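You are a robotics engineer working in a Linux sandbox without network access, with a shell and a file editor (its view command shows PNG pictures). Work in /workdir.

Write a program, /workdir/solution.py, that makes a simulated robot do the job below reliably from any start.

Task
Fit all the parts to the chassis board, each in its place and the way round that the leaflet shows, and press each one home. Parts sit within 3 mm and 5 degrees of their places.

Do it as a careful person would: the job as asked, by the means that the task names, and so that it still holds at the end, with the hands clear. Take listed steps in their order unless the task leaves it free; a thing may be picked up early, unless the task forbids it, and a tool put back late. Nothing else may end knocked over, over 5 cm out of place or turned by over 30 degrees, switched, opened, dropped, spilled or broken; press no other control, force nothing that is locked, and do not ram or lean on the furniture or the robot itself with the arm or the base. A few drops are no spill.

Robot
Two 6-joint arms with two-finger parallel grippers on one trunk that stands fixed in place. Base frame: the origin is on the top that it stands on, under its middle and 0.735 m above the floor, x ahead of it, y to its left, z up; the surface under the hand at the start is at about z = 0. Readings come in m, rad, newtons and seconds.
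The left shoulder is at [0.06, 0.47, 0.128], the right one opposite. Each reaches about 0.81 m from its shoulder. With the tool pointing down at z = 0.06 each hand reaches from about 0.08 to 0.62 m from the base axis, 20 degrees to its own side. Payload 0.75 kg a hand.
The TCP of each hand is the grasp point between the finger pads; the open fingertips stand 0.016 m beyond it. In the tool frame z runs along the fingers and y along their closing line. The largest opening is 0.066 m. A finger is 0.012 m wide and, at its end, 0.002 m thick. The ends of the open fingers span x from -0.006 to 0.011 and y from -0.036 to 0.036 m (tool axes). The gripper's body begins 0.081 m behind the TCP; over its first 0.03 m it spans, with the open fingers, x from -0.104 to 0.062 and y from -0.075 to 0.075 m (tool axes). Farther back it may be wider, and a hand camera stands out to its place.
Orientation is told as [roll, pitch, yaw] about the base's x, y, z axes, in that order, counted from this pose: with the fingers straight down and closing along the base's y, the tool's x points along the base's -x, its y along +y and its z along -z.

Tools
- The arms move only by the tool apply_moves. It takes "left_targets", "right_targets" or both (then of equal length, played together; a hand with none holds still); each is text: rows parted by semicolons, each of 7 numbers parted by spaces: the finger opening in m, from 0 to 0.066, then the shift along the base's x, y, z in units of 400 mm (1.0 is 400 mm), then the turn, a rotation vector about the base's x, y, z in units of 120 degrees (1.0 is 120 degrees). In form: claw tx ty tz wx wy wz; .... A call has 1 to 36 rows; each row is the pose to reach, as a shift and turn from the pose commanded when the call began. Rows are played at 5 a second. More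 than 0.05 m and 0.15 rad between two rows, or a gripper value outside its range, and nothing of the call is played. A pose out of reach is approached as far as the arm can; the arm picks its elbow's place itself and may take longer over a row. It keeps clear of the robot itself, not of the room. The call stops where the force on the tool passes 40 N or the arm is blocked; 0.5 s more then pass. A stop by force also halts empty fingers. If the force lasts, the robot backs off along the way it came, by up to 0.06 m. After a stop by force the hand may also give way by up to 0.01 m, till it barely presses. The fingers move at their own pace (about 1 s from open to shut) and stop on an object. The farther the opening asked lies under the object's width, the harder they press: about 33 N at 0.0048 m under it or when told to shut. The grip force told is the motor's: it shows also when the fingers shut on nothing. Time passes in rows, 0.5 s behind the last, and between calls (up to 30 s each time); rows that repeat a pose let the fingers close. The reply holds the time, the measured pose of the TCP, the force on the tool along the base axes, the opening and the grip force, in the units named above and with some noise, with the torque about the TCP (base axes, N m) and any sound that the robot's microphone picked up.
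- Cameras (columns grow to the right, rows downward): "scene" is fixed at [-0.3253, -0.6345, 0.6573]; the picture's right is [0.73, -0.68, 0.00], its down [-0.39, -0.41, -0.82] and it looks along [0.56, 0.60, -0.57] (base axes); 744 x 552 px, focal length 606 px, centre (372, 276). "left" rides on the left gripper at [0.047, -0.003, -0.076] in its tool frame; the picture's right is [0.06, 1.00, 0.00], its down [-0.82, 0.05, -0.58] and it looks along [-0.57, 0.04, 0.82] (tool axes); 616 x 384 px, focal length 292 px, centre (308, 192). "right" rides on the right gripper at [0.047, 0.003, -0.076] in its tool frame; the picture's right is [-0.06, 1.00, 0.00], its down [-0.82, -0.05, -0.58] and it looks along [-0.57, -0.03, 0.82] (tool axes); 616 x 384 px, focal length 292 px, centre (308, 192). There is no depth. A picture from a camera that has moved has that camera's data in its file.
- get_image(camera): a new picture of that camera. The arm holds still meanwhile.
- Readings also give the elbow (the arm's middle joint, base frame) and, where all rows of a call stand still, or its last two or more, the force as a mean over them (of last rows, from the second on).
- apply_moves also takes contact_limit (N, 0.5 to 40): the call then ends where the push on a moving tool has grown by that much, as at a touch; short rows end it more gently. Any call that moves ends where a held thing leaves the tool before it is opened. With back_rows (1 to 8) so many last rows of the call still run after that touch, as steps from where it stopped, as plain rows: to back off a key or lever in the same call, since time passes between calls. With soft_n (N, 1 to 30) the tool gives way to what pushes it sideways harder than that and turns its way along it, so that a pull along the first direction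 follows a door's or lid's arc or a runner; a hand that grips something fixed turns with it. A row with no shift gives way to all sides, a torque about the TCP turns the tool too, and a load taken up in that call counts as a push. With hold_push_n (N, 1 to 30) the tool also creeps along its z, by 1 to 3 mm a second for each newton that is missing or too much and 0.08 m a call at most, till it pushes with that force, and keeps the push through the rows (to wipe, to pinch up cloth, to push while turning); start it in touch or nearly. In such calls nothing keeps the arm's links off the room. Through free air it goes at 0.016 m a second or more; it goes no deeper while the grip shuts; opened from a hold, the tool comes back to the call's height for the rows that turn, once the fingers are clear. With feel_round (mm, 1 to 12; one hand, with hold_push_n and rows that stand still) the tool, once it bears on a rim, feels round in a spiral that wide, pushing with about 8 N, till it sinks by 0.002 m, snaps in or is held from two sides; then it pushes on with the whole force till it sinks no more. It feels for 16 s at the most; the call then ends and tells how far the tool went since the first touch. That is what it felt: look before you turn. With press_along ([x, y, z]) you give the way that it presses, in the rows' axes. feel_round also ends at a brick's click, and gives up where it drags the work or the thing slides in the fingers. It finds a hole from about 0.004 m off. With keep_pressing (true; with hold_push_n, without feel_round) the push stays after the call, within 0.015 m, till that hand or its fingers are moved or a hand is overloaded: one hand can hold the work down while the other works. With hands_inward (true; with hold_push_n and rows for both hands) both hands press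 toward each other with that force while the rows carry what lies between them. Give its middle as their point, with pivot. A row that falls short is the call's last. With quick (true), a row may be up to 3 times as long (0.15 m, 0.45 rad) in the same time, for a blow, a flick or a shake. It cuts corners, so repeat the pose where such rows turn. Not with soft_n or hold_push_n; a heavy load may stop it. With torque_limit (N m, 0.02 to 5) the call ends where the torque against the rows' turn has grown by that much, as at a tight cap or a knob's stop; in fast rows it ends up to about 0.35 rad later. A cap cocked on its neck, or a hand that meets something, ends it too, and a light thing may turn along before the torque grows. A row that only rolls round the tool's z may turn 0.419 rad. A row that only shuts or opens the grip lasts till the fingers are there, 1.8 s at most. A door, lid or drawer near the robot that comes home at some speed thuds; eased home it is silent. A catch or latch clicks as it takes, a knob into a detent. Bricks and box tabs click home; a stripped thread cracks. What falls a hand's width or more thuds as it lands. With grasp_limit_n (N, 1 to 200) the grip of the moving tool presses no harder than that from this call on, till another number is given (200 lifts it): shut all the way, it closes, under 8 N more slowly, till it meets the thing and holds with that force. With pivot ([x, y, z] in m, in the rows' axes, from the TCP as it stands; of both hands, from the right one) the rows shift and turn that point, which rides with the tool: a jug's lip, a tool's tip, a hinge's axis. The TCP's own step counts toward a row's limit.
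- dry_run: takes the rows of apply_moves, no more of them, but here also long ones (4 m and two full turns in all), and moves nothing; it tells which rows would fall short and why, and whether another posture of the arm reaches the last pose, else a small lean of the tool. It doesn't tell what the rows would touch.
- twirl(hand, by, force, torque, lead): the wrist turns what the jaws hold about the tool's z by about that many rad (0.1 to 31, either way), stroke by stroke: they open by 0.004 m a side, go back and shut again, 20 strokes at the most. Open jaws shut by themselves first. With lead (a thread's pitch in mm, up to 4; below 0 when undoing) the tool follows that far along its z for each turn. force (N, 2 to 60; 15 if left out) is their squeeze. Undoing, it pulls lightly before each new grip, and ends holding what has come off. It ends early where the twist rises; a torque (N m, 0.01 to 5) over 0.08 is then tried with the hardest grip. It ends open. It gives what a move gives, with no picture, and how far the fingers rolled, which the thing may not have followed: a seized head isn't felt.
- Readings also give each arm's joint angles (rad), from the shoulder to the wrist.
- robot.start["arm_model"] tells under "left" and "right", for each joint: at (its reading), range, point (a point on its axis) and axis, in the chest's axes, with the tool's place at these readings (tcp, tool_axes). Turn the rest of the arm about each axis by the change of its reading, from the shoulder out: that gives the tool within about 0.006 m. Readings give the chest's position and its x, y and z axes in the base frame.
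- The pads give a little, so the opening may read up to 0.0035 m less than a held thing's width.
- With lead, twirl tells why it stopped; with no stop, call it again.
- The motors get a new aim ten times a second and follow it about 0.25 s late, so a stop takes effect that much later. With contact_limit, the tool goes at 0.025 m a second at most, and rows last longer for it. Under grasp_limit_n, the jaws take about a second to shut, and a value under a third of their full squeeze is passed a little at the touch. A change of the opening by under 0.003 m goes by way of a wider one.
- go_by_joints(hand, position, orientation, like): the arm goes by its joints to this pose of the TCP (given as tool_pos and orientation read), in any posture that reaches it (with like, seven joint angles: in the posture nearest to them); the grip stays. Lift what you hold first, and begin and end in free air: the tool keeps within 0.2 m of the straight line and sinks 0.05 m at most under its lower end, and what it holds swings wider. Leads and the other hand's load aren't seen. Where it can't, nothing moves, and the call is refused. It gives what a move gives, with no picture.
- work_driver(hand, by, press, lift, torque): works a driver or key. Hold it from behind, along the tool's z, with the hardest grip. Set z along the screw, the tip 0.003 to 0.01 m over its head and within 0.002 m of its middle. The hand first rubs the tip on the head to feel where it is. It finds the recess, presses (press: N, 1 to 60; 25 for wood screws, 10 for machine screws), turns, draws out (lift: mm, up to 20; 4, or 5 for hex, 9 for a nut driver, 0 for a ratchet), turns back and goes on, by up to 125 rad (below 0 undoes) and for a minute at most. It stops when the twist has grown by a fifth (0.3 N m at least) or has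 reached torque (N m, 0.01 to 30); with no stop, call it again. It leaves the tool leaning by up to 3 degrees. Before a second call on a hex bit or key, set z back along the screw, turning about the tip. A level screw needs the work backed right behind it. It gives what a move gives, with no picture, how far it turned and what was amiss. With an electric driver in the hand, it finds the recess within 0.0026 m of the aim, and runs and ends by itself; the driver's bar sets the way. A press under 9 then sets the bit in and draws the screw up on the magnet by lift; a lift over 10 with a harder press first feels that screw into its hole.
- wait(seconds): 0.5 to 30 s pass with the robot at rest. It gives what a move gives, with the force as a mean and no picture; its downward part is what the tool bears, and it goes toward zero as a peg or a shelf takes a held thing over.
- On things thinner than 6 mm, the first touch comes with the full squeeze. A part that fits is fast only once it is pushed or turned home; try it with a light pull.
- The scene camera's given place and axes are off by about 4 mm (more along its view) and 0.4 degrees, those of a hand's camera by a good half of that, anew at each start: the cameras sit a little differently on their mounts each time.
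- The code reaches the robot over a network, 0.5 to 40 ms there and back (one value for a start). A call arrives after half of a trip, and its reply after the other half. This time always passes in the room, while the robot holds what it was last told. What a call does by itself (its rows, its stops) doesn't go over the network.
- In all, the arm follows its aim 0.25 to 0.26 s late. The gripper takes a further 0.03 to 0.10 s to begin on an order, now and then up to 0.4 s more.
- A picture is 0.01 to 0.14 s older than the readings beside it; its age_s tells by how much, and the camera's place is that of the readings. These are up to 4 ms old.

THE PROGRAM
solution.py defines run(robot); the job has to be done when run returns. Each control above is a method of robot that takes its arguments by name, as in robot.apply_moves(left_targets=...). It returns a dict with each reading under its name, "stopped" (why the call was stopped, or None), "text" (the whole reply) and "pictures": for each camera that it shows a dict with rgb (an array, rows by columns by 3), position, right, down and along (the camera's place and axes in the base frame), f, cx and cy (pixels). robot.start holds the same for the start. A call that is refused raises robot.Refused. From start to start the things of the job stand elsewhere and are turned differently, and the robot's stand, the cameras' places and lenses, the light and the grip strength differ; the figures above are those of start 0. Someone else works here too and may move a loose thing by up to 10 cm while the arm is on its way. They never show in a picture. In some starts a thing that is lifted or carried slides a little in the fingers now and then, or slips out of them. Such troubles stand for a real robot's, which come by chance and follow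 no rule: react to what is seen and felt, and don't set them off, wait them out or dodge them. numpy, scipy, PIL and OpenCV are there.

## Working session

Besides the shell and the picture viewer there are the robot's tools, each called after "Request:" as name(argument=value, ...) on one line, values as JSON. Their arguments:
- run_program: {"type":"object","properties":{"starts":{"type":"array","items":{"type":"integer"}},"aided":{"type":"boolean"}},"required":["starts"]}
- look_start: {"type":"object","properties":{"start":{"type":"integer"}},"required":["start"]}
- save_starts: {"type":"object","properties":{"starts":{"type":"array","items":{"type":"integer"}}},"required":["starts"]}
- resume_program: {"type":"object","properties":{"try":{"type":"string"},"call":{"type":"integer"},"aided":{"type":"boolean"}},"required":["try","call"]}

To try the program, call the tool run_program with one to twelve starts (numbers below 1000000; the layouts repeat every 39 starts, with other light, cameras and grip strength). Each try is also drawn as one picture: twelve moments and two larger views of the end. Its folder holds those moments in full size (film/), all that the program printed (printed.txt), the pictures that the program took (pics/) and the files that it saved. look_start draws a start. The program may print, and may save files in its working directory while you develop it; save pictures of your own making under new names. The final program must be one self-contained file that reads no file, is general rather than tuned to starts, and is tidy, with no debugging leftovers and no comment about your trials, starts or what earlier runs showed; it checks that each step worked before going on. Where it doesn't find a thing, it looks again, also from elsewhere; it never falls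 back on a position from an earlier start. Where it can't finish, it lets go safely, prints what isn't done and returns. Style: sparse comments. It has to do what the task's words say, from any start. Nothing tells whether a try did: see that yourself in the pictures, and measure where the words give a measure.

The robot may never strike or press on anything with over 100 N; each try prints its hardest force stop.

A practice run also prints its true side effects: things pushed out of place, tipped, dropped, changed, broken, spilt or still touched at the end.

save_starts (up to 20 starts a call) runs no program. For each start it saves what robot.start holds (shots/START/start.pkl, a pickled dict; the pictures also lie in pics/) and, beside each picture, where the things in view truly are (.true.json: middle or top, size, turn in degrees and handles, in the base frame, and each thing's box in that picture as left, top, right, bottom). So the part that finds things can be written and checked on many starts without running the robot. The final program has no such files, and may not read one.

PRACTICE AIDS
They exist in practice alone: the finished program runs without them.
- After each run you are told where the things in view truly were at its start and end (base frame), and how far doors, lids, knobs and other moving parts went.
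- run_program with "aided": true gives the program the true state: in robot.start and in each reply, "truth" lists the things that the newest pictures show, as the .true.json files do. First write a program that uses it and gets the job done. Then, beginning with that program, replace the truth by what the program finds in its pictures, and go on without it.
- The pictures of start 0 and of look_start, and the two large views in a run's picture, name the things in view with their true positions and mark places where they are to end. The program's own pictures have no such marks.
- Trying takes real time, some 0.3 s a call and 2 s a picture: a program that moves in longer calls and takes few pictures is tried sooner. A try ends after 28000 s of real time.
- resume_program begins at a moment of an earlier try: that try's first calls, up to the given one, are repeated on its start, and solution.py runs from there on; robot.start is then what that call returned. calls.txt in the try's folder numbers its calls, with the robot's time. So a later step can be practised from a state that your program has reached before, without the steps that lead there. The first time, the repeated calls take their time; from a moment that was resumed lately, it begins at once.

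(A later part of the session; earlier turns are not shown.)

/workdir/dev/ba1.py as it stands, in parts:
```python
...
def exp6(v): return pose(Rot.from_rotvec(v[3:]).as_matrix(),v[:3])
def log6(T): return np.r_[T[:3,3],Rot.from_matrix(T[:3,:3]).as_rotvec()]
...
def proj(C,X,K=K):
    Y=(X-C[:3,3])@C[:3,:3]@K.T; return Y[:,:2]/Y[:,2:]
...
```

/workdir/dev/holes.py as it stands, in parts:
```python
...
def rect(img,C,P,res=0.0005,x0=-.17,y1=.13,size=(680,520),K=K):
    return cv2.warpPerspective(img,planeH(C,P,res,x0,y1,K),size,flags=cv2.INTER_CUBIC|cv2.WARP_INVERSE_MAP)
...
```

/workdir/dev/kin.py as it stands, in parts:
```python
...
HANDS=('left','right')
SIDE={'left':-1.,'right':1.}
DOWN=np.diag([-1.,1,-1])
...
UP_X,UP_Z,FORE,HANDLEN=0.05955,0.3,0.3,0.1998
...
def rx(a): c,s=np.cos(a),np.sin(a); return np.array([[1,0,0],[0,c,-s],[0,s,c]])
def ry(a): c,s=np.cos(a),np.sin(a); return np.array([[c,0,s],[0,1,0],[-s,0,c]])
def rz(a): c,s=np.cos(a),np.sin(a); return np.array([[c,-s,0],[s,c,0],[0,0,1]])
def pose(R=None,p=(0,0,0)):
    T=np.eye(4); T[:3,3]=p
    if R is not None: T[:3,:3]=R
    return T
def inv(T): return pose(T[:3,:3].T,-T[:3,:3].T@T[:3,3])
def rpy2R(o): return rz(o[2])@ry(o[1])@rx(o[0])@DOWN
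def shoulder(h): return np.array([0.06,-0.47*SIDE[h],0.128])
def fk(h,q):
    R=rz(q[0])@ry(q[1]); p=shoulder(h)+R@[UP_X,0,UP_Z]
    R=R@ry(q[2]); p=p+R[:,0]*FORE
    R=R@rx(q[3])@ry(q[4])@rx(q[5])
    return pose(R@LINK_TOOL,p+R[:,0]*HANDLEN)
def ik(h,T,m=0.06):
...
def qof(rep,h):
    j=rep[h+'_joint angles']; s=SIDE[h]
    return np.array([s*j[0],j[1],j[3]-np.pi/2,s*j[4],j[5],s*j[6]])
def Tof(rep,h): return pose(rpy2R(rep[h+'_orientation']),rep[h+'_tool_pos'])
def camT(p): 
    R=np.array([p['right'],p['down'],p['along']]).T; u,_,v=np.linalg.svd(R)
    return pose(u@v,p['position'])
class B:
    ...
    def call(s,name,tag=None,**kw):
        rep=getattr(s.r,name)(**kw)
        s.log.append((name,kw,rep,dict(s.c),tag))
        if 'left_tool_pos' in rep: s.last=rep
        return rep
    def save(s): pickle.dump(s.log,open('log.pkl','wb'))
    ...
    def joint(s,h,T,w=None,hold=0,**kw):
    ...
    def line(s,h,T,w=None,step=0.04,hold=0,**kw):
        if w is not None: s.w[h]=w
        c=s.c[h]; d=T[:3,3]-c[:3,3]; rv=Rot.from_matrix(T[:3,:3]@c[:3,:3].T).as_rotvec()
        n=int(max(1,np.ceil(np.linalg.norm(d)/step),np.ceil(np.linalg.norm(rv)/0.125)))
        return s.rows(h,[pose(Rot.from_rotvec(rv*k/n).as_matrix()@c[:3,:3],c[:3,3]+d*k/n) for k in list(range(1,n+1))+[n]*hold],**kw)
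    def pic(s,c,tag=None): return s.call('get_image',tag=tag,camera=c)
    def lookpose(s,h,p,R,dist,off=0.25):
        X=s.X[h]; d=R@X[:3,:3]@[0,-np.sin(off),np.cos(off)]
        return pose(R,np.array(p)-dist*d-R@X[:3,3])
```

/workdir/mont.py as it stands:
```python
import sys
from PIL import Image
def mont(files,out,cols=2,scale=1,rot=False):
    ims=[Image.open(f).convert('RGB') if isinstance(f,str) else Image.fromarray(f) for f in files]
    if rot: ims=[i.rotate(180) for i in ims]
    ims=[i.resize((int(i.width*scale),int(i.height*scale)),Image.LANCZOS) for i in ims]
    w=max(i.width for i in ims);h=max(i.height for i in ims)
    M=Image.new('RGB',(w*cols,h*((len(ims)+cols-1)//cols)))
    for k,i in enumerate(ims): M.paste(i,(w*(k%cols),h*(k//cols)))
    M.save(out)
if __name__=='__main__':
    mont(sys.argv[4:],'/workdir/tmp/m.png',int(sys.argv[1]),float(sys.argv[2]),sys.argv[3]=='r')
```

```bash
cd /workdir/dev; export OPENBLAS_NUM_THREADS=1; cat > ba2.py <<'E'
from ba1 import *
ALL,Hh=pickle.load(open('../tmp/ba1.pkl','rb'))
sp=np.array([30,22,26,22,10,10,24,16,13,10]); c=np.array([[-104,22],[-50,22],[0,22],[50,22],[-108,-32],[-62,-32],[-14,-30],[-108,-74],[-16,-74],[26,-74.]])
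H=np.array([[x+s*w/2,y,0] for (x,y),w in zip(c,sp) for s in(-1,1)])/1000
ims=[]
for f in ALL:
    r=least_squares(lambda v:(proj(f['Cb']@exp6(v),H[f['ids']])-f['u']).ravel(),np.zeros(6),loss='soft_l1',f_scale=.2)
    f['Cb']=f['Cb']@exp6(r.x); f['J']=r.jac
    if f['s']==0 and f['h']=='left':
        im=rect(f['img'],f['Cb'],np.eye(4),0.0002,-.15+.0001,.115-.0001,(1500,1150)); ims.append(im)
    del f['img']
pickle.dump(ALL,open('../tmp/ba2.pkl','wb'))
S=0;W=0
for im in ims:
    m=cv2.erode((cv2.morphologyEx(im.max(2),cv2.MORPH_CLOSE,np.ones((71,71)))>100).astype(np.uint8),np.ones((61,61)))[...,None].astype(np.float32); S=S+im*m; W=W+m
M=(S/(W+1e-6)).astype(np.uint8); cv2.imwrite('../tmp/board.png',M[...,::-1])
for x in range(0,1500,50): M[:8,x]=255; M[-8:,x]=255
cv2.imwrite('../tmp/m.png',M[...,::-1])
E
python3 ba2.py; cat > ba3.py <<'E'
from ba1 import *
ALL=pickle.load(open('../tmp/ba2.pkl','rb'))
def Xnom(h):
    s=-SIDE[h]; a=np.array([-0.574,0.0347*s,0.818]); r=np.array([0.06*s,0.9982,0]); a/=np.linalg.norm(a); r-=a*(a@r); r/=np.linalg.norm(r)
    return pose(np.c_[r,np.cross(a,r),a],[0.047,-0.003*s,-0.076])
def chain(h,q):
    R=rz(q[0]); ax=[R[:,2],R[:,1],R[:,1]]; p=shoulder(h); P=[p,p]
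    R=R@ry(q[1]); p=p+R@[UP_X,0,UP_Z]; R=R@ry(q[2]); P+=[p,p]; ax.append(R[:,0]); w=p+R[:,0]*FORE
    R=R@rx(q[3]); ax.append(R[:,1]); R=R@ry(q[4]); ax.append(R[:,0]); R=R@rx(q[5]); P+=[w,w]
    return np.array(ax),np.array(P),R
def grav(h,q):
    ax,P,R=chain(h,q)
    ms=[(1,0.79,P[1]+.68*(P[2]-P[1])),(2,0.32,P[2]+.35*(P[4]-P[2])),(3,0.41,P[2]+.84*(P[4]-P[2])),(4,0.115,P[4]+.047*R[:,0]),(5,0.70,P[4]+.115*R[:,0]+.024*R[:,2])]
    return np.array([sum(ax[j]@np.cross(c-P[j],[0,0,-9.81*m]) for k,m,c in ms if k>=j) for j in range(6)])
if __name__=='__main__':
  for s in (0,2,3):
   for h in HANDS:
    F=[f for f in ALL if f['s']==s and f['h']==h]; X=Xnom(h)
    D=np.array([log6(inv(X)@inv(Tof(f['rep'],h))@f['C']) for f in F]); X=X@exp6(D.mean(0))
    print(s,h,'X',D.mean(0)*1000,D.std(0)*1000)
    for f in F:
        f['q']=ik(h,f['C']@inv(X),-1); f['qt']=ik(h,f['P']@f['Cb']@inv(X),-1); f['qc']=ik(h,f['cmd'],-1)
    F=[f for f in F if f['q'] is not None and f['qt'] is not None]
    if s==2 and h=='left':
        for f in F[:24]: print(f['q'].round(2),((f['qt']-f['q'])*1000).round(0),((f['qc']-f['q'])*1000).round(0),grav(h,f['q']).round(2))
    E=np.array([f['qt']-f['q'] for f in F])*1000; print('   ',E.mean(0).round(1),E.std(0).round(1))
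E
python3 ba3.py
```

```text
0 left X [ 0.329  -0.3807  0.4101  1.0666 -0.0776  0.035 ] [0.1733 0.1449 0.1526 0.6376 0.6993 0.7638]
    [ 23.8 -57.9  92.4 -88.3 -61.  -18.5] [ 6.1 14.2 27.9  3.5 15.4 16.3]
0 right X [-0.9731  0.5225 -0.3798  0.5825  1.1334  0.3273] [0.4867 0.5436 0.412  0.852  0.5924 0.6705]
    [ 24.4   2.5  13.   -9.4 -49.1   1.2] [ 4.8  7.6 12.3  5.5 10.6  9.8]
2 left X [ 0.1247 -0.2684  0.5615 -0.1516 -0.8921  1.1874] [0.2083 0.1812 0.1855 0.7289 0.7197 0.6636]
[-0.88  0.16 -0.2  -0.    1.63 -0.88] [ 12.  -6.  14. -17.   9.  41.] [ 1.  1. -1.  0.  1.  1.] [ 0.    6.01  3.83 -0.12  0.09  0.  ]
[-1.25  0.56 -0.56  0.15  1.83 -0.86] [  8.  -5.  20. -17.   7.  34.] [  1.  15. -28.   5.  13.  10.] [ 0.    7.91  3.63 -0.25 -0.11  0.05]
[-1.17  0.1  -0.01  0.02  1.21 -1.3 ] [ 11.  -9.  21. -18.   7.  41.] [  8. -14.   5. -13.  -3.  -1.] [ 0.    5.82  3.99 -0.17  0.26 -0.04]
[-1.17  0.28 -0.26  0.18  1.45 -1.01] [  7.  -9.  23. -16.   6.  35.] [ -1.   8. -16.   2.   2.   4.] [ 0.    6.79  3.91 -0.28  0.16  0.  ]
[-0.78  0.28 -0.16 -0.44  1.53 -0.19] [ 19.  -9.  17. -17.  15.  50.] [ -5. -13.   2.   7.  -2.  10.] [ 0.    6.69  3.81  0.33  0.07 -0.07]
[-0.82  0.3  -0.12 -0.47  1.49 -0.16] [ 20.  -5.  12. -17.  19.  49.] [-5.  6. -1.  5.  3. 12.] [ 0.    6.74  3.78  0.35  0.05 -0.07]
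[-0.74  0.3  -0.12 -0.42  1.57 -0.15] [ 20.  -4.  10. -16.  19.  49.] [-10.   6.  -2.  16.  -1.   8.] [ 0.    6.68  3.71  0.31  0.   -0.06]
[-1.04  0.06  0.31  0.14  0.87 -0.96] [ 10.  -8.  19. -15.   8.  36.] [ 5. -6. -2. -3. -1.  7.] [ 0.    5.45  3.86 -0.2   0.36 -0.03]
[-1.33  0.49 -0.42  0.22  1.47 -0.6 ] [  7. -14.  35. -16.   2.  33.] [ -4.  13. -26.  10.   9.   5.] [ 0.    7.86  3.89 -0.27  0.15  0.03]
[-1.22  0.25 -0.02  0.24  1.26 -0.48] [  9. -11.  26. -16.   7.  34.] [ -1.  -5. -12.  11.   7.  -2.] [ 0.    6.55  3.88 -0.25  0.21  0.03]
[-1.25  0.26 -0.04  0.27  1.29 -0.44] [  8. -10.  28. -14.   5.  32.] [ -6.  17. -29.  14.  11.  -2.] [ 0.    6.6   3.86 -0.27  0.19  0.04]
[-1.18  0.21 -0.05  0.2   1.3  -0.5 ] [  9. -11.  26. -15.   7.  35.] [  1.  -8. -19.  10.   3. -13.] [ 0.    6.42  3.93 -0.23  0.23  0.02]
[-0.88  0.42 -0.3  -0.39  1.42  0.25] [ 19. -12.  25. -18.  13.  52.] [ -5.   2. -11.  14.  -7.   0.] [ 0.    7.53  3.91  0.34  0.17 -0.06]
[-0.7   0.46 -0.2  -0.58  1.47 -0.84] [ 19.   1.   1. -18.  21.  47.] [  3. -11.  -5.  -7.   7.   0.] [ 0.    7.42  3.6   0.34 -0.06 -0.04]
[-0.96  0.46 -0.31 -0.    1.63  0.78] [ 18. -10.  22. -13.  10.  46.] [-12. -24.  12.  20. -29.   1.] [ 0.    7.45  3.65  0.12 -0.06 -0.02]
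[-0.93  0.48 -0.29 -0.04  1.67  0.76] [ 19. -10.  20. -13.  10.  47.] [ -7.  -7.  25.  19. -26. -13.] [ 0.    7.45  3.56  0.14 -0.12 -0.04]
[-0.99  0.48 -0.35 -0.04  1.67  0.76] [ 18. -11.  23. -13.   9.  47.] [-11.  -9.  11.  19. -29. -11.] [ 0.    7.54  3.64  0.14 -0.07 -0.03]
[-0.87 -0.01  0.28 -0.27  1.06 -0.4 ] [ 18.  -8.  17. -22.  14.  50.] [-1. -6.  0.  6. -3. -8.] [ 0.    5.14  3.96  0.11  0.33 -0.05]
[-1.08  0.11  0.06 -0.11  0.98 -0.96] [ 13. -12.  23. -20.   8.  44.] [ -2.   9. -18.  -5.   3.   1.] [ 0.    6.    4.11 -0.06  0.43 -0.07]
[-1.    0.11  0.22  0.12  0.9   0.47] [-12. -26.  54.  45. -19. -17.] [ -8.  -9.  18.  44. -24. -36.] [0.   5.84 3.96 0.01 0.42 0.04]
[-1.09  0.5  -0.63  0.21  1.82  0.67] [ 12. -21.  42. -13.  -0.  38.] [-11. -13.  19.  23. -27.  -1.] [ 0.    7.76  3.73 -0.07  0.02  0.01]
[-1.13  0.53 -0.6   0.24  1.85  0.65] [ 13. -17.  35. -15.   3.  38.] [-10.  -6.  28.  24. -21. -16.] [ 0.    7.84  3.68 -0.11 -0.05  0.01]
[-1.06  0.5  -0.66  0.18  1.79  0.7 ] [ 14. -22.  44. -15.  -2.  41.] [ -4. -39.  18.  18. -32.  -1.] [ 0.    7.75  3.77 -0.05  0.08  0.02]
[-0.93  0.54 -0.57 -0.26  1.62 -0.6 ] [ 15. -10.  22. -18.  10.  46.] [ 2.  4. -7. -0.  7. -5.] [ 0.    8.07  3.86  0.13  0.11 -0.03]
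    [ 10.5 -13.2  29.6 -11.9   4.3  36.7] [15.6 15.2 34.4 19.8 24.1 26. ]
2 right X [ 0.697   0.1818 -0.5826 -0.0966 -0.4336  0.6684] [0.3979 0.8807 0.4164 0.8428 0.7488 0.7796]
    [  4.8  20.4   1.8 -16.7 -26.1 -12.6] [ 3.6  6.4 10.4  2.7  4.1  5.4]
3 left X [ 0.3395 -0.3055  0.3844  0.1457 -0.8543  0.1923] [0.1987 0.2166 0.1343 0.7359 0.6509 0.5644]
    [ 12.9 -14.8  39.   -4.2 -12.7  16.1] [2.7 6.2 9.5 5.1 6.3 7.9]
3 right X [-0.9818  0.3083 -0.5255  0.5721 -0.0663 -0.1625] [0.3227 0.502  0.4137 0.6453 0.6889 0.6669]
    [-11.5  27.8 -16.8  18.2  21.8  50.5] [ 3.2  3.8 10.5  3.3  8.4  3.2]
```

View /workdir/tmp/m.png

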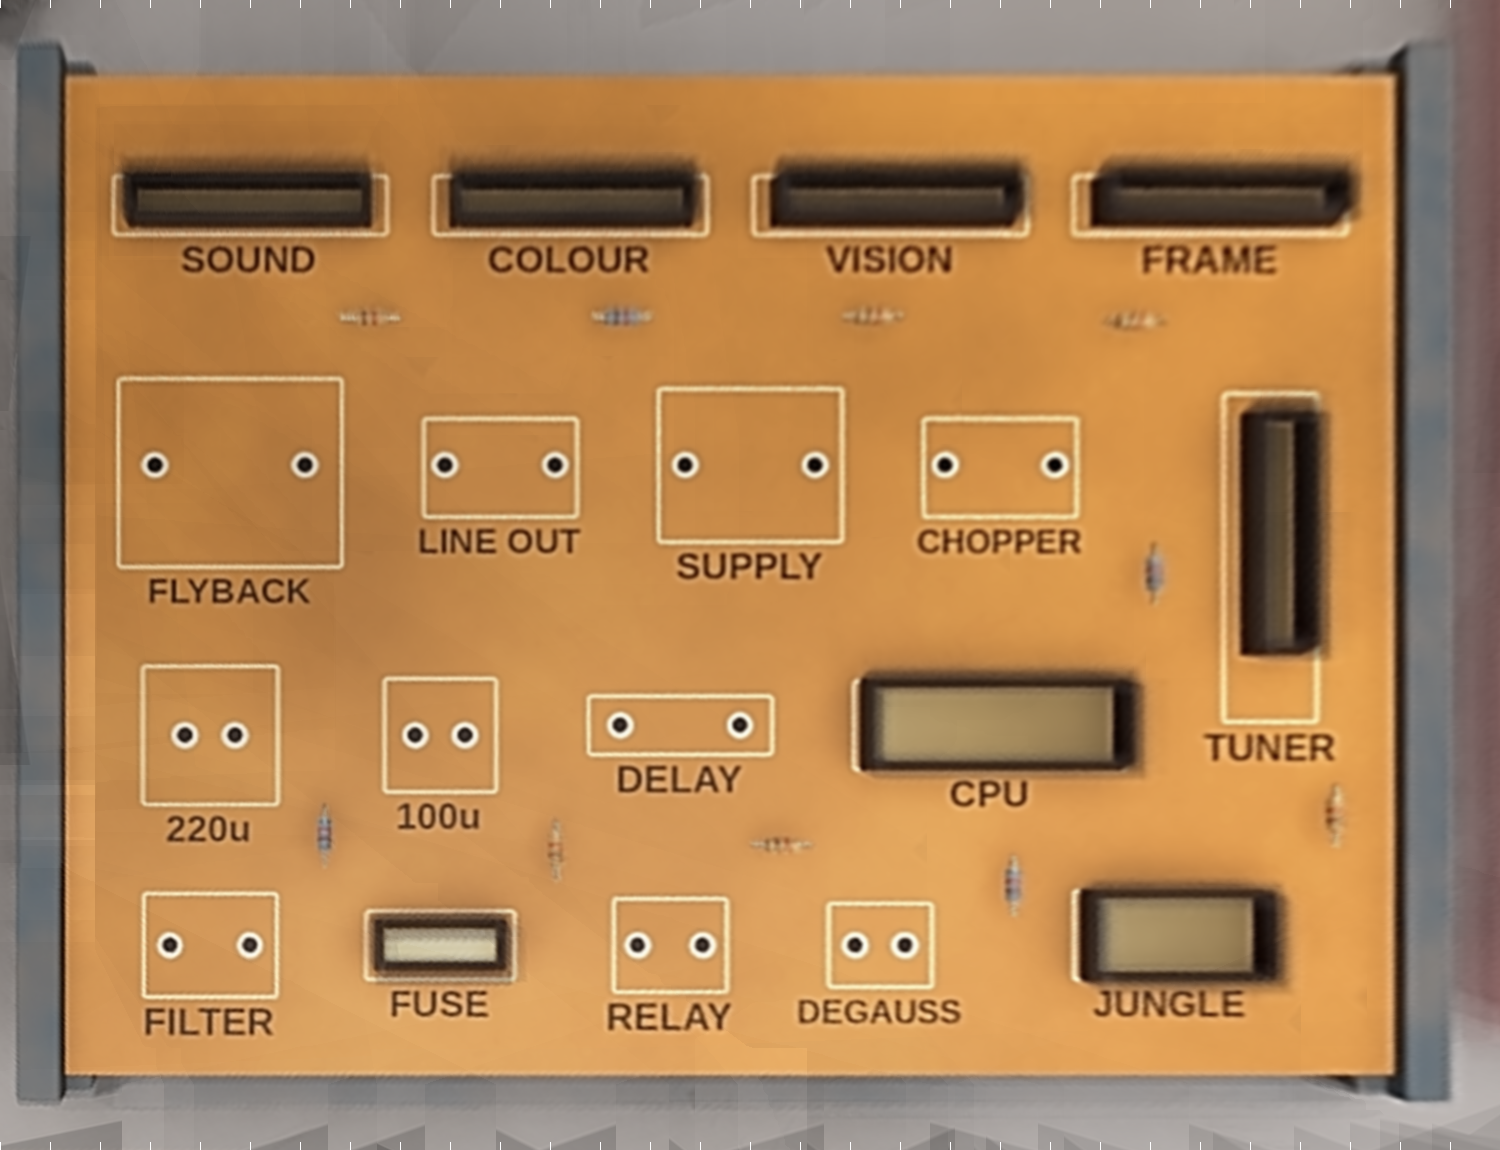

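```bash
cd /workdir/dev; export OPENBLAS_NUM_THREADS=1
cat > ba4.py <<'E'
from ba3 import *
names=['off','flex','playg','playf','flexf','cam']
for use in (['off','cam'],['off','flex','cam'],['off','flex','playg','cam'],['off','flex','playg','playf','flexf','cam']):
  print(use)
  for s in (0,2,3):
    F=[f for f in ALL if f['s']==s]; Xs={}
    for h in HANDS:
        X=Xnom(h); D=np.array([log6(inv(X)@inv(Tof(f['rep'],h))@f['C']) for f in F if f['h']==h]); Xs[h]=X@exp6(D.mean(0))
    for f in F:
        h=f['h']; f['q']=ik(h,f['C']@inv(Xs[h]),-1); f['qc']=ik(h,f['cmd'],-1)
        if f['q'] is not None: f['g']=grav(h,f['q'])
    F=[f for f in F if f['q'] is not None and len(f['ids'])>=10]
    P0=F[0]['P']@pose(None,[.004,0,0])
    def res(x):
        P=P0@pose(rz(x[3]),x[:3]); out=[]
        for f in F:
            h=f['h']; p=dict(zip(use,x[4:].reshape(2,-1,6)[HANDS.index(h)]))
            q=f['q']+p['off']+p.get('flex',0)*f['g']+p.get('playg',0)*np.tanh(f['g']/.05)*[0,0,0,1,1,1]+p.get('playf',0)*np.tanh((f['qc']-f['q'])/.003)+p.get('flexf',0)*(f['qc']-f['q'])*20
            out.append(log6(inv(P@f['Cb'])@fk(h,q)@Xs[h]@exp6(p['cam']))*[1000,1000,1000,250,250,250])
        return np.r_[np.concatenate(out),x*3]
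    r=least_squares(res,np.zeros(4+12*len(use)),loss='soft_l1',f_scale=.3,max_nfev=25,x_scale='jac')
    E=r.fun[:6*len(F)].reshape(-1,6); print(s,'board',(r.x[:4]*1000).round(1),'mad',(np.median(abs(E),0)*1.48).round(2),'p90',np.percentile(abs(E),90,0).round(2))
    if len(use)>2:
      for u,a,b in zip(use,*r.x[4:].reshape(2,-1,6)): print('    ',u,(a*1000).round(1),(b*1000).round(1))
E
python3 ba4.py
```

```text
['off', 'cam']
0 board [ 0.9  6.9  9.  10.9] mad [0.34 0.57 0.23 0.34 0.26 0.18] p90 [0.59 0.95 0.66 0.63 0.62 0.45]
2 board [-0.9 -1.8  7.2 -0.4] mad [0.24 0.34 0.21 0.22 0.24 0.2 ] p90 [0.43 0.65 0.37 0.38 0.45 0.37]
3 board [ 0.3 -5.4  6.6 -2.5] mad [0.17 0.26 0.14 0.18 0.2  0.11] p90 [0.41 0.45 0.26 0.36 0.31 0.24]
['off', 'flex', 'cam']
0 board [ 0.9  6.5  9.5 11.3] mad [0.28 0.5  0.25 0.35 0.2  0.26] p90 [0.53 0.84 0.54 0.59 0.45 0.46]
     off [ 28.3 -19.   44.2 -83.4 -19.1 -16.9] [  4.8  -7.4  11.   -4.2 -34.5 -14.7]
     flex [ -0.    0.5 -11.1   1.6   3.3   8.8] [-0.   0.4 -2.   1.2  1.5 14.4]
     cam [  0.7  -0.5  -5.3   3.2   8.1 -14.8] [ -0.9   1.8  -3.2  -0.3   6.5 -13.3]
2 board [-0.6 -1.7  7.6 -0.7] mad [0.2  0.33 0.21 0.26 0.21 0.18] p90 [0.41 0.65 0.37 0.48 0.36 0.29]
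     off [ 10.2  -1.5  -6.7 -16.   18.1  19.9] [  8.9  -1.6  -2.8 -17.8   0.2  -3.7]
     flex [-0.   0.2  1.9 -6.7 -3.2  8.4] [-0.   0.   0.   2.3  1.9  5.8]
     cam [ -0.9   1.2  -6.1   2.9 -11.2  16.3] [-1.1 -0.8  4.8 -0.1  2.7 -2.6]
3 board [ 0.3 -5.3  6.6 -2.6] mad [0.16 0.22 0.16 0.17 0.16 0.11] p90 [0.37 0.45 0.24 0.37 0.3  0.26]
     off [-3.7 -4.9 10.5  1.  12.3  0.1] [-7.6 -1.9 -0.4 19.2 27.4 28.5]
     flex [ 0.  -0.2 -1.3  0.7 -1.7  4.4] [ 0.   0.1  1.3 -1.3 -1.4 -7.5]
     cam [ 1.4  1.5 -0.3  1.3 -1.3 -0.8] [  2.1  -0.1   0.1   1.9 -19.   20.7]
['off', 'flex', 'playg', 'cam']
0 board [ 0.9  6.5  9.5 11.2] mad [0.31 0.51 0.25 0.33 0.18 0.23] p90 [0.53 0.83 0.57 0.56 0.44 0.53]
     off [ 28.4 -18.8  43.6 -83.1 -18.4 -16.8] [  4.7  -7.5  11.1  -4.2 -34.5 -14.7]
     flex [  0.    0.5 -11.1   0.1   9.1  21.8] [ 0.   0.4 -2.   0.8  1.2 41.6]
     playg [ 0.   0.  -0.   0.3 -1.6 -0.7] [ 0.   0.  -0.   0.1  0.1 -1.7]
     cam [  0.6  -0.6  -5.3   3.5   8.  -14.9] [ -0.9   1.8  -3.2  -0.3   6.5 -13.3]
2 board [-0.6 -1.7  7.6 -0.7] mad [0.2  0.33 0.21 0.26 0.18 0.18] p90 [0.38 0.65 0.39 0.47 0.34 0.31]
     off [ 10.3  -1.4  -7.1 -16.   18.1  19.9] [  8.8  -1.5  -2.7 -17.7  -0.1  -3.9]
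     flex [-0.   0.2  2.  -6.8 -2.8 13.8] [ -0.    0.    0.    1.2   0.2 -38.7]
     playg [ 0.   0.  -0.   0.  -0.1 -0.4] [-0.  -0.  -0.   0.3  0.5  3.1]
     cam [ -0.9   1.2  -6.    2.9 -11.1  16.3] [-1.2 -0.8  4.8 -0.1  2.6 -2.8]
3 board [ 0.3 -5.3  6.6 -2.6] mad [0.16 0.22 0.15 0.16 0.17 0.12] p90 [0.35 0.45 0.24 0.4  0.3  0.26]
     off [-3.7 -4.8 10.5  1.  12.6  0.2] [-7.6 -1.8 -0.4 19.2 27.3 28.5]
     flex [ 0.  -0.2 -1.3  2.2 -1.5 10.8] [-0.   0.   1.2 -1.7 -2.3  6.1]
     playg [-0.  -0.   0.  -0.4 -0.4 -0.5] [-0.  -0.  -0.   0.1  0.2 -0.8]
     cam [ 1.4  1.5 -0.3  1.4 -1.3 -0.8] [  2.1  -0.1   0.1   1.9 -19.   20.7]
['off', 'flex', 'playg', 'playf', 'flexf', 'cam']
0 board [ 0.9  6.4  9.6 11.2] mad [0.26 0.52 0.21 0.31 0.22 0.23] p90 [0.52 0.84 0.54 0.51 0.4  0.43]
     off [ 28.5 -20.6  37.4 -83.2 -18.4  -7.8] [  4.8  -6.4  12.1  -4.1 -34.5 -14.4]
     flex [ 0.   0.8 -9.6  2.7  7.  62.4] [-0.   0.2 -2.4  1.2  2.9 24.2]
     playg [ 0.  -0.   0.  -0.4 -1.2 -2.9] [-0.   0.  -0.   0.1 -0.2 -0.9]
     playf [ 0.2 -1.3 -0.4  1.3  0.   1.6] [-0.2  0.4  0.4 -0.1  0.  -0.3]
     flexf [ 1.5  3.1 -0.  -5.7 -0.5 -7.2] [ 3.4 -1.5 -2.9  0.  -1.4  0.3]
     cam [  0.3  -0.8  -5.3   3.5  13.4 -22.2] [ -0.9   1.7  -3.2  -0.3   6.5 -13.5]
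2 board [-0.6 -1.7  7.5 -0.3] mad [0.18 0.3  0.15 0.23 0.17 0.17] p90 [0.36 0.56 0.38 0.4  0.36 0.32]
     off [ 10.1  -1.6  -0.8 -16.4  19.3  19.5] [  8.7  -1.5  -4.3 -17.6   0.1  -4.1]
     flex [ 0.   0.3  0.2 -6.1 -3.  12.2] [ -0.   -0.    0.6   1.    1.  -31.6]
     playg [ 0.  -0.   0.   0.2  0.4 -0.5] [0.  0.  0.  0.5 0.4 2.2]
     playf [ 0.  -0.5  1.3 -1.1  0.3  0.2] [ 0.1 -0.3  0.2  0.   0.2 -0.1]
     flexf [ 1.1  2.  -5.   7.8 -0.6 -1.6] [-0.7  0.4 -2.   1.4 -0.1 -0.3]
     cam [ -0.9   1.3  -5.9   1.2 -11.7  15.4] [-1.  -0.8  4.8 -0.6  3.3 -2.6]
3 board [ 0.3 -5.3  6.6 -2.7] mad [0.16 0.25 0.16 0.19 0.16 0.11] p90 [0.37 0.43 0.23 0.35 0.31 0.25]
     off [-3.7 -4.4 10.7  1.  12.4  0.2] [-7.6 -1.6  0.6 19.3 27.  28.5]
     flex [-0.  -0.2 -1.4  2.  -1.5 11.3] [-0.  -0.   1.1 -1.6 -1.  11.7]
     playg [ 0.  -0.   0.  -0.3 -0.3 -0.8] [ 0.  -0.  -0.   0.1  0.1 -1.2]
     playf [ 0.1  0.1  0.  -0.2 -0.2 -0.2] [ 0.   0.2 -0.2  0.6  0.1  0.2]
     flexf [-0.3 -0.8 -0.5  0.7  1.5 -0. ] [-0.2 -1.  -0.  -1.1 -0.4 -0.1]
     cam [ 1.4  1.5 -0.3  1.4 -1.2 -0.7] [  2.1  -0.    0.    1.8 -18.9  20.8]
```

```bash
cd /workdir
python3 - <<'E'
import json,numpy as np,pickle,cv2,sys
sys.path.insert(0,'dev')
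from holes import *
from mont import mont
ims=[]
for s in range(39):
    r=pickle.load(open(f'shots/{s}/start.pkl','rb')); p=r['pictures']['scene']
    T={t['name']:t for c in('scene','left','right') for t in json.load(open(f'shots/{s}/pics/000_{c}.true.json'))['things']}
    b=T['chassis board']; P=pose(rz(np.radians(b['yaw'])),b['centre'])
    sh=[]
    for h in HANDS:
        g=r['pictures'][h]['rgb'].astype(np.float32).mean(2); G=lambda a:np.hypot(cv2.Sobel(a,-1,1,0,ksize=1),cv2.Sobel(a,-1,0,1,ksize=1))
        sh+=[round(float(np.percentile(G(g),99.5)/np.percentile(G(cv2.GaussianBlur(g,(0,0),2)),99.5)),1),int(np.percentile(g,95))]
    print(s,b['centre'][:2],b['yaw'],[((inv(P)@[*T[c+' module card']['centre'],1])[:2]*1000).round().astype(int).tolist() for c in('green','red','blue','yellow')],sh)
    if p['position'][2]>0.75 and len(ims)<12:
        Kk=np.array([[p['f'],0,371.5],[0,p['f'],275.5],[0,0,1]])
        ims.append(rect(p['rgb'],camT(p),pose(rz(-np.pi/2)),0.0027,-.8,.85,(600,350),Kk))
mont(ims,'tmp/m.png',3)
E
```

```text
0 [0.302, -0.021] -91.0 [[-281, 105], [210, 27], [-350, -59], [209, 109]] [3.9, 194, 2.6, 208]
1 [0.355, 0.03] -90.0 [[-280, 107], [210, 25], [-350, -57], [210, 107]] [3.3, 175, 2.7, 154]
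2 [0.305, 0.03] -90.0 [[-280, 107], [210, 25], [-350, -57], [210, 107]] [2.7, 179, 3.4, 190]
3 [0.305, -0.07] -90.0 [[-280, 107], [210, 25], [-350, -57], [210, 107]] [3.2, 158, 3.4, 148]
4 [0.355, 0.03] -90.0 [[-280, 107], [210, 25], [-350, -57], [210, 107]] [2.5, 186, 3.0, 204]
5 [0.362, 0.121] -1.0 [[96, 241], [22, -251], [-69, 308], [104, -249]] [2.7, 225, 3.3, 200]
6 [0.355, -0.07] -90.0 [[-280, 107], [210, 25], [-350, -57], [210, 107]] [2.7, 199, 2.3, 129]
7 [0.355, -0.02] -90.0 [[-280, 107], [210, 25], [-350, -57], [210, 107]] [2.9, 191, 2.2, 150]
8 [0.355, 0.08] -90.0 [[-280, 107], [210, 25], [-350, -57], [210, 107]] [2.5, 204, 2.0, 233]
9 [0.355, 0.03] -90.0 [[-280, 107], [210, 25], [-350, -57], [210, 107]] [3.0, 181, 2.7, 155]
10 [0.305, 0.03] -90.0 [[-280, 107], [210, 25], [-350, -57], [210, 107]] [3.3, 221, 2.4, 211]
11 [0.355, 0.03] -90.0 [[-280, 107], [210, 25], [-350, -57], [210, 107]] [2.1, 157, 2.4, 179]
12 [0.355, 0.03] -90.0 [[-280, 107], [210, 25], [-350, -57], [210, 107]] [2.4, 203, 3.1, 195]
13 [0.305, -0.07] -90.0 [[-280, 107], [210, 25], [-350, -57], [210, 107]] [2.7, 235, 3.1, 203]
14 [0.305, -0.07] -90.0 [[-280, 107], [210, 25], [-350, -57], [210, 107]] [2.6, 244, 2.8, 238]
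15 [0.339, 0.045] 89.0 [[267, -118], [-224, -45], [334, 47], [-223, -127]] [3.4, 193, 2.8, 184]
16 [0.355, 0.03] -90.0 [[-280, 107], [210, 25], [-350, -57], [210, 107]] [2.9, 187, 2.7, 190]
17 [0.355, -0.07] -90.0 [[-280, 107], [210, 25], [-350, -57], [210, 107]] [3.2, 224, 2.5, 246]
18 [0.355, -0.02] -90.0 [[-280, 107], [210, 25], [-350, -57], [210, 107]] [2.7, 180, 3.1, 170]
19 [0.381, 0.042] -91.0 [[-269, 76], [222, 3], [-336, -89], [221, 85]] [3.1, 173, 3.3, 184]
20 [0.355, 0.03] -90.0 [[-280, 107], [210, 25], [-350, -57], [210, 107]] [2.7, 192, 4.1, 194]
21 [0.305, -0.12] -90.0 [[-280, 107], [210, 25], [-350, -57], [210, 107]] [3.6, 218, 3.1, 202]
22 [0.305, 0.08] -90.0 [[-280, 107], [210, 25], [-350, -57], [210, 107]] [2.2, 185, 2.7, 199]
23 [0.387, 0.097] -89.0 [[-262, 80], [227, -11], [-335, -83], [228, 71]] [3.2, 198, 3.2, 172]
24 [0.355, -0.02] -90.0 [[-280, 107], [210, 25], [-350, -57], [210, 107]] [2.2, 177, 3.3, 166]
25 [0.376, 0.022] 1.0 [[90, 236], [0, -252], [-73, 309], [82, -253]] [3.3, 210, 3.3, 184]
26 [0.355, -0.07] -90.0 [[-280, 107], [210, 25], [-350, -57], [210, 107]] [3.1, 169, 2.4, 172]
27 [0.342, 0.034] 86.0 [[284, -100], [-211, -53], [342, 68], [-205, -135]] [2.6, 229, 3.0, 196]
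28 [0.355, -0.02] -90.0 [[-280, 107], [210, 25], [-350, -57], [210, 107]] [3.0, 214, 2.9, 217]
29 [0.355, 0.03] -90.0 [[-280, 107], [210, 25], [-350, -57], [210, 107]] [2.3, 200, 3.8, 205]
30 [0.355, 0.03] -90.0 [[-280, 107], [210, 25], [-350, -57], [210, 107]] [3.4, 187, 3.0, 192]
31 [0.355, 0.03] -90.0 [[-280, 107], [210, 25], [-350, -57], [210, 107]] [3.1, 150, 2.4, 178]
32 [0.355, 0.03] -90.0 [[-280, 107], [210, 25], [-350, -57], [210, 107]] [2.8, 177, 2.8, 184]
33 [0.305, -0.02] -90.0 [[-280, 107], [210, 25], [-350, -57], [210, 107]] [2.1, 214, 2.4, 219]
34 [0.355, -0.07] -90.0 [[-280, 107], [210, 25], [-350, -57], [210, 107]] [2.0, 147, 3.4, 161]
35 [0.355, -0.02] -90.0 [[-280, 107], [210, 25], [-350, -57], [210, 107]] [3.9, 181, 2.8, 191]
36 [0.305, 0.08] -90.0 [[-280, 107], [210, 25], [-350, -57], [210, 107]] [3.0, 192, 3.3, 146]
37 [0.355, 0.03] -90.0 [[-280, 107], [210, 25], [-350, -57], [210, 107]] [2.3, 177, 3.5, 179]
38 [0.355, 0.03] -90.0 [[-280, 107], [210, 25], [-350, -57], [210, 107]] [3.2, 224, 3.0, 196]
```

View /workdir/tmp/m.png

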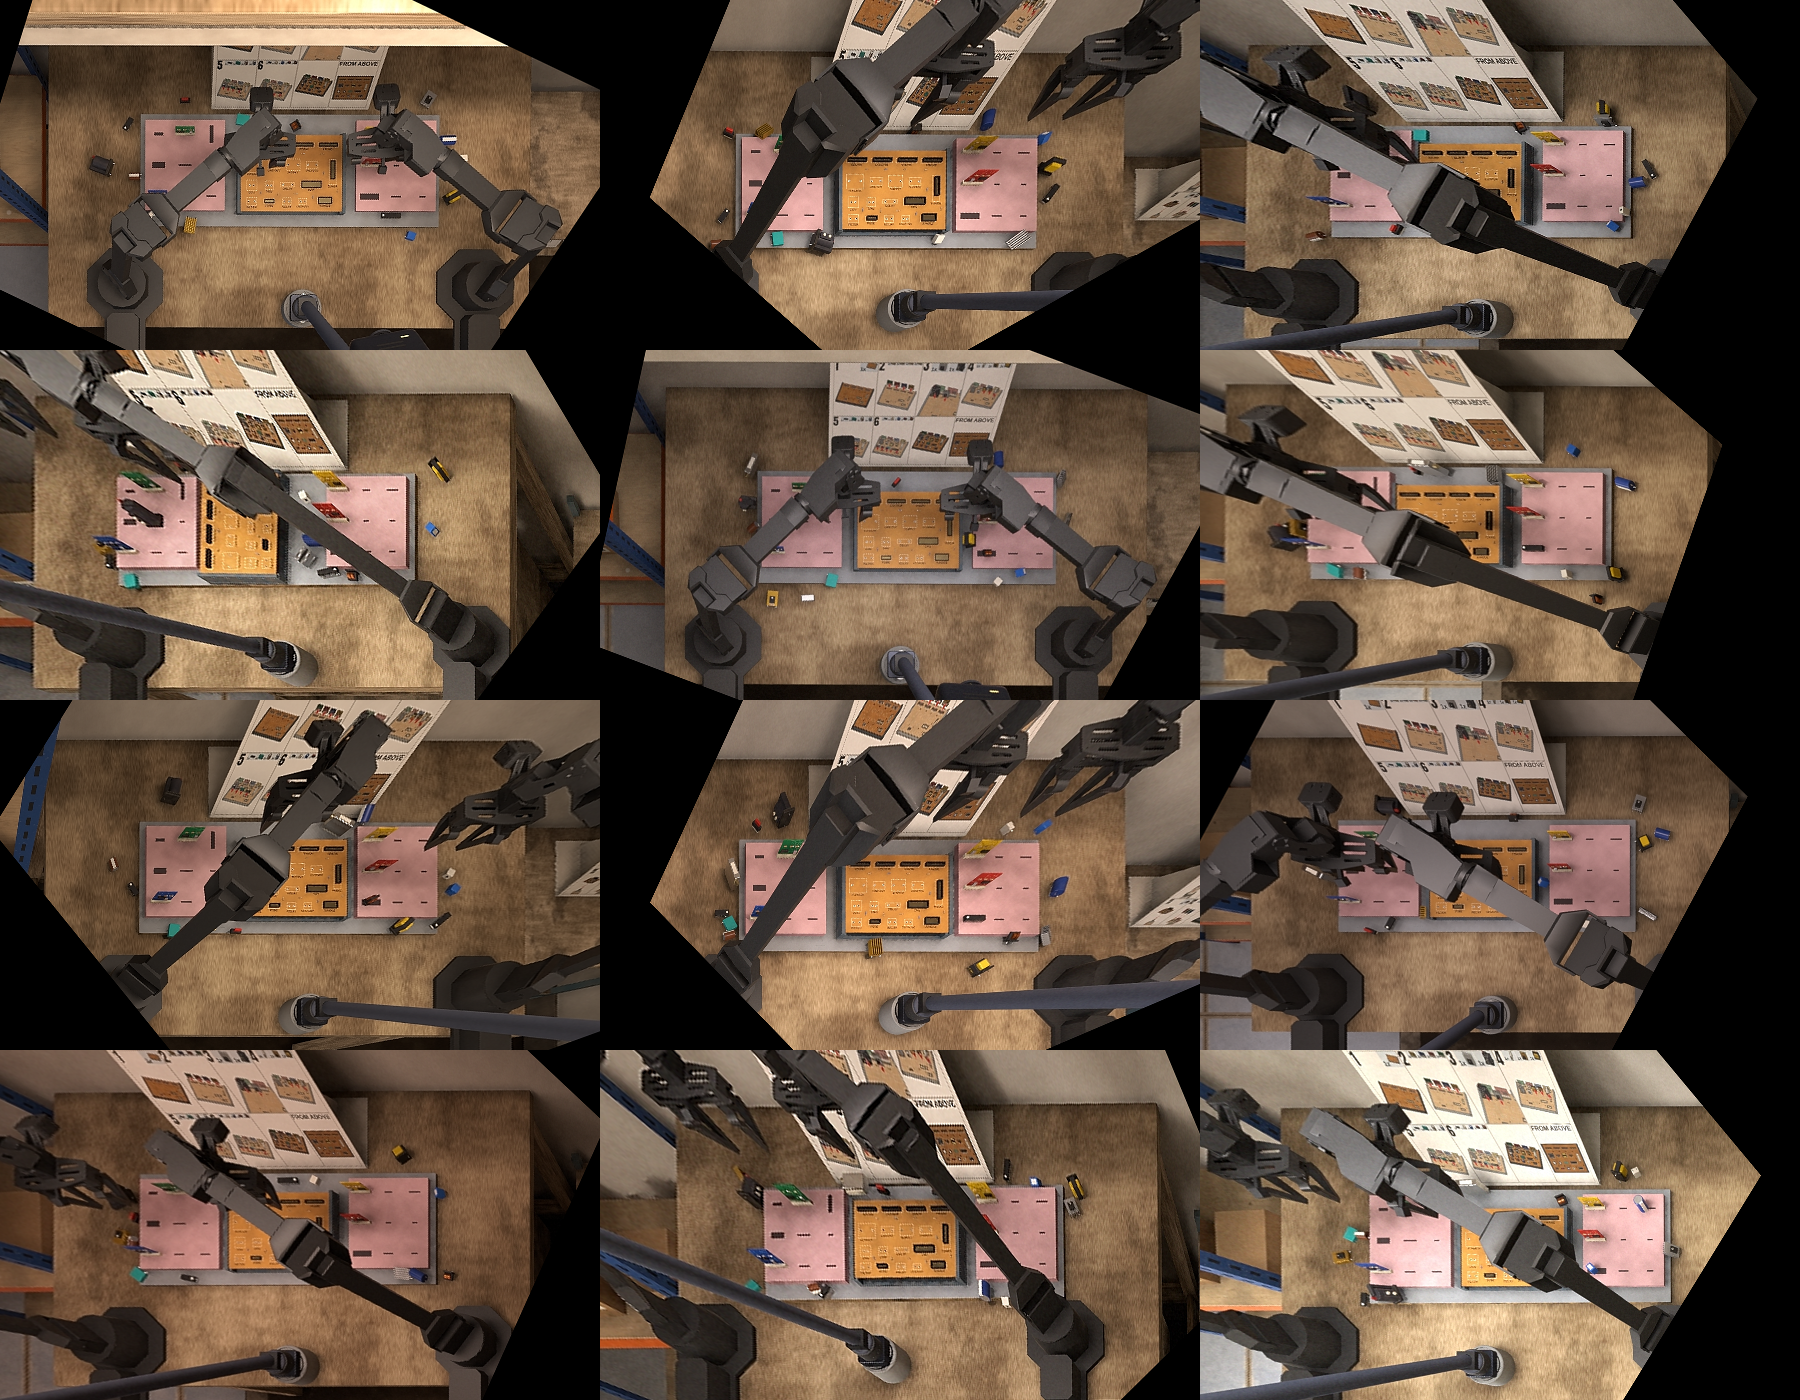

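```bash
cd /workdir
cat >> dev/kin.py <<'E'
GP=np.array([[x,y,-.081] for x in(-.104,.062) for y in(-.075,.075)]+[[0,.036,.016],[0,-.036,.016],[.05,0,-.22],[-.05,0,-.22],[0,.05,-.22],[0,-.05,-.22]])
def safe(T,zmin=0.085,xl=0.46):
    P=GP@T[:3,:3].T+T[:3,3]
    return (P[:,2]>zmin).all() and ((P[:,0]<xl+0.3*P[:,2])|(abs(P[:,1])>.34)).all() and ((P[:,0]>0.07)|(abs(P[:,1])>.1)).all() and (np.hypot(P[:,0]-.06,abs(P[:,1])-.47)>.11).all()
def safepath(b,h,T,**kw):
    q1=ik(h,T); q0=ik(h,b.c[h],-1)
    if q0 is None: q0=qof(b.last,h)
    return q1 is not None and all(safe(fk(h,q0+(q1-q0)*k/12),**kw) for k in range(12,1,-1))
def things(rep):
    t=rep.get('truth',[]); t=t['things'] if isinstance(t,dict) else t
    return {a['name']:a for a in t}
E
cat dev/kin.py > solution.py; cat >> solution.py <<'E'
def run(robot):
    b=B(robot); d=np.radians; t0=time.time()
    rng=np.random.default_rng(2)
    try:
        c=np.array(things(robot.start)['chassis board']['centre']); c[2]=0.038
        for h in HANDS:
            b.joint(h,b.lookpose(h,[c[0],c[1]-.28*SIDE[h],0.018],rpy2R([0,.5,0]),0.2,0))
            for w in (0.066,0.045,0.025,0.012,0):
                b.line(h,b.c[h],w,hold=5); b.pic(h,'fing')
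        for h,o in (('left','right'),('right','left')):
            b.joint(o,pose(DOWN,[0.28,-0.47*SIDE[o],0.25]))
            n=0
            for it in range(200000):
                R=Rot.random(random_state=rng).as_matrix()
                if (R@b.X[h][:3,:3]@[0,-.2,1])[2]>-0.55: continue
                T=b.lookpose(h,c+[rng.uniform(-.05,.02),rng.uniform(-.02,.07),0],R,rng.uniform(0.17,0.3),0.2)
                if not safepath(b,h,T): continue
                b.joint(h,T,hold=2); b.pic(h,'cal'); n+=1
                if n==30: break
        b.joint('right',pose(DOWN,[0.28,-0.35,0.3]))
        p=np.array([c[0]-.02,-0.06,0.15]); RL=rx(-np.pi/2)@DOWN
        b.joint('left',pose(RL,p+[0,.05,.08]),0.04)
        for tilt in (0.25,0.9):
            for yaw in (0,0.3,0.6,1):
                T=b.lookpose('right',p+[0,.07,0],rx(tilt)@rz(yaw)@ry(0.4)@DOWN,0.25,0.22)
                if ik('right',T) is not None: break
            b.joint('right',T)
            for a in np.arange(-180,180,22.5):
                if b.joint('left',pose(RL@rz(d(a)),p),hold=2): b.pic('right','grip')
        b.joint('right',pose(DOWN,[0.28,-0.25,0.28]),0.04)
        p=np.array([0.26,0.0,0.17])
        for ya,yb in ((0,0),(0,90),(90,90),(-90,90)):
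            TL=pose(rx(-np.pi/4)@rz(d(ya))@DOWN,p); TR=pose(rx(np.pi/4)@rz(d(yb))@DOWN,p)
            b.joint('right',TR@pose(None,[0,0,-.1]),0.04); b.joint('left',TL@pose(None,[0,0,-.1]),0.0); b.line('left',TL@pose(None,[0,0,-.01]))
            v=TR[:3,2]*.1/.4
            r=b.call('dry_run',right_targets=';'.join('0.04 %f %f %f 0 0 0'%tuple(v*k/10) for k in range(1,13))); print(ya,yb,r['text'][:300])
        print('real',time.time()-t0)
    finally: b.save()
E
python3 -c "
import sys;sys.path.insert(0,'dev')
from kin import *
for x in (.285,.335):
  for y,z in((-.06,.15),(-.06,.17)): print(ik('left',pose(rx(-np.pi/2)@DOWN,[x,y,z])))"
```

```text
[-0.9726594   0.48148011  0.32384143 -2.3844575   0.96113972  1.0748107 ]
[-0.9726594   0.43519262  0.3168121  -2.35743963  0.92287903  1.02888845]
[-0.87635601  0.55221618  0.18726208 -2.25110568  0.96706474  0.9589953 ]
[-0.87635601  0.50935996  0.18028653 -2.22318485  0.93625578  0.91089532]
```

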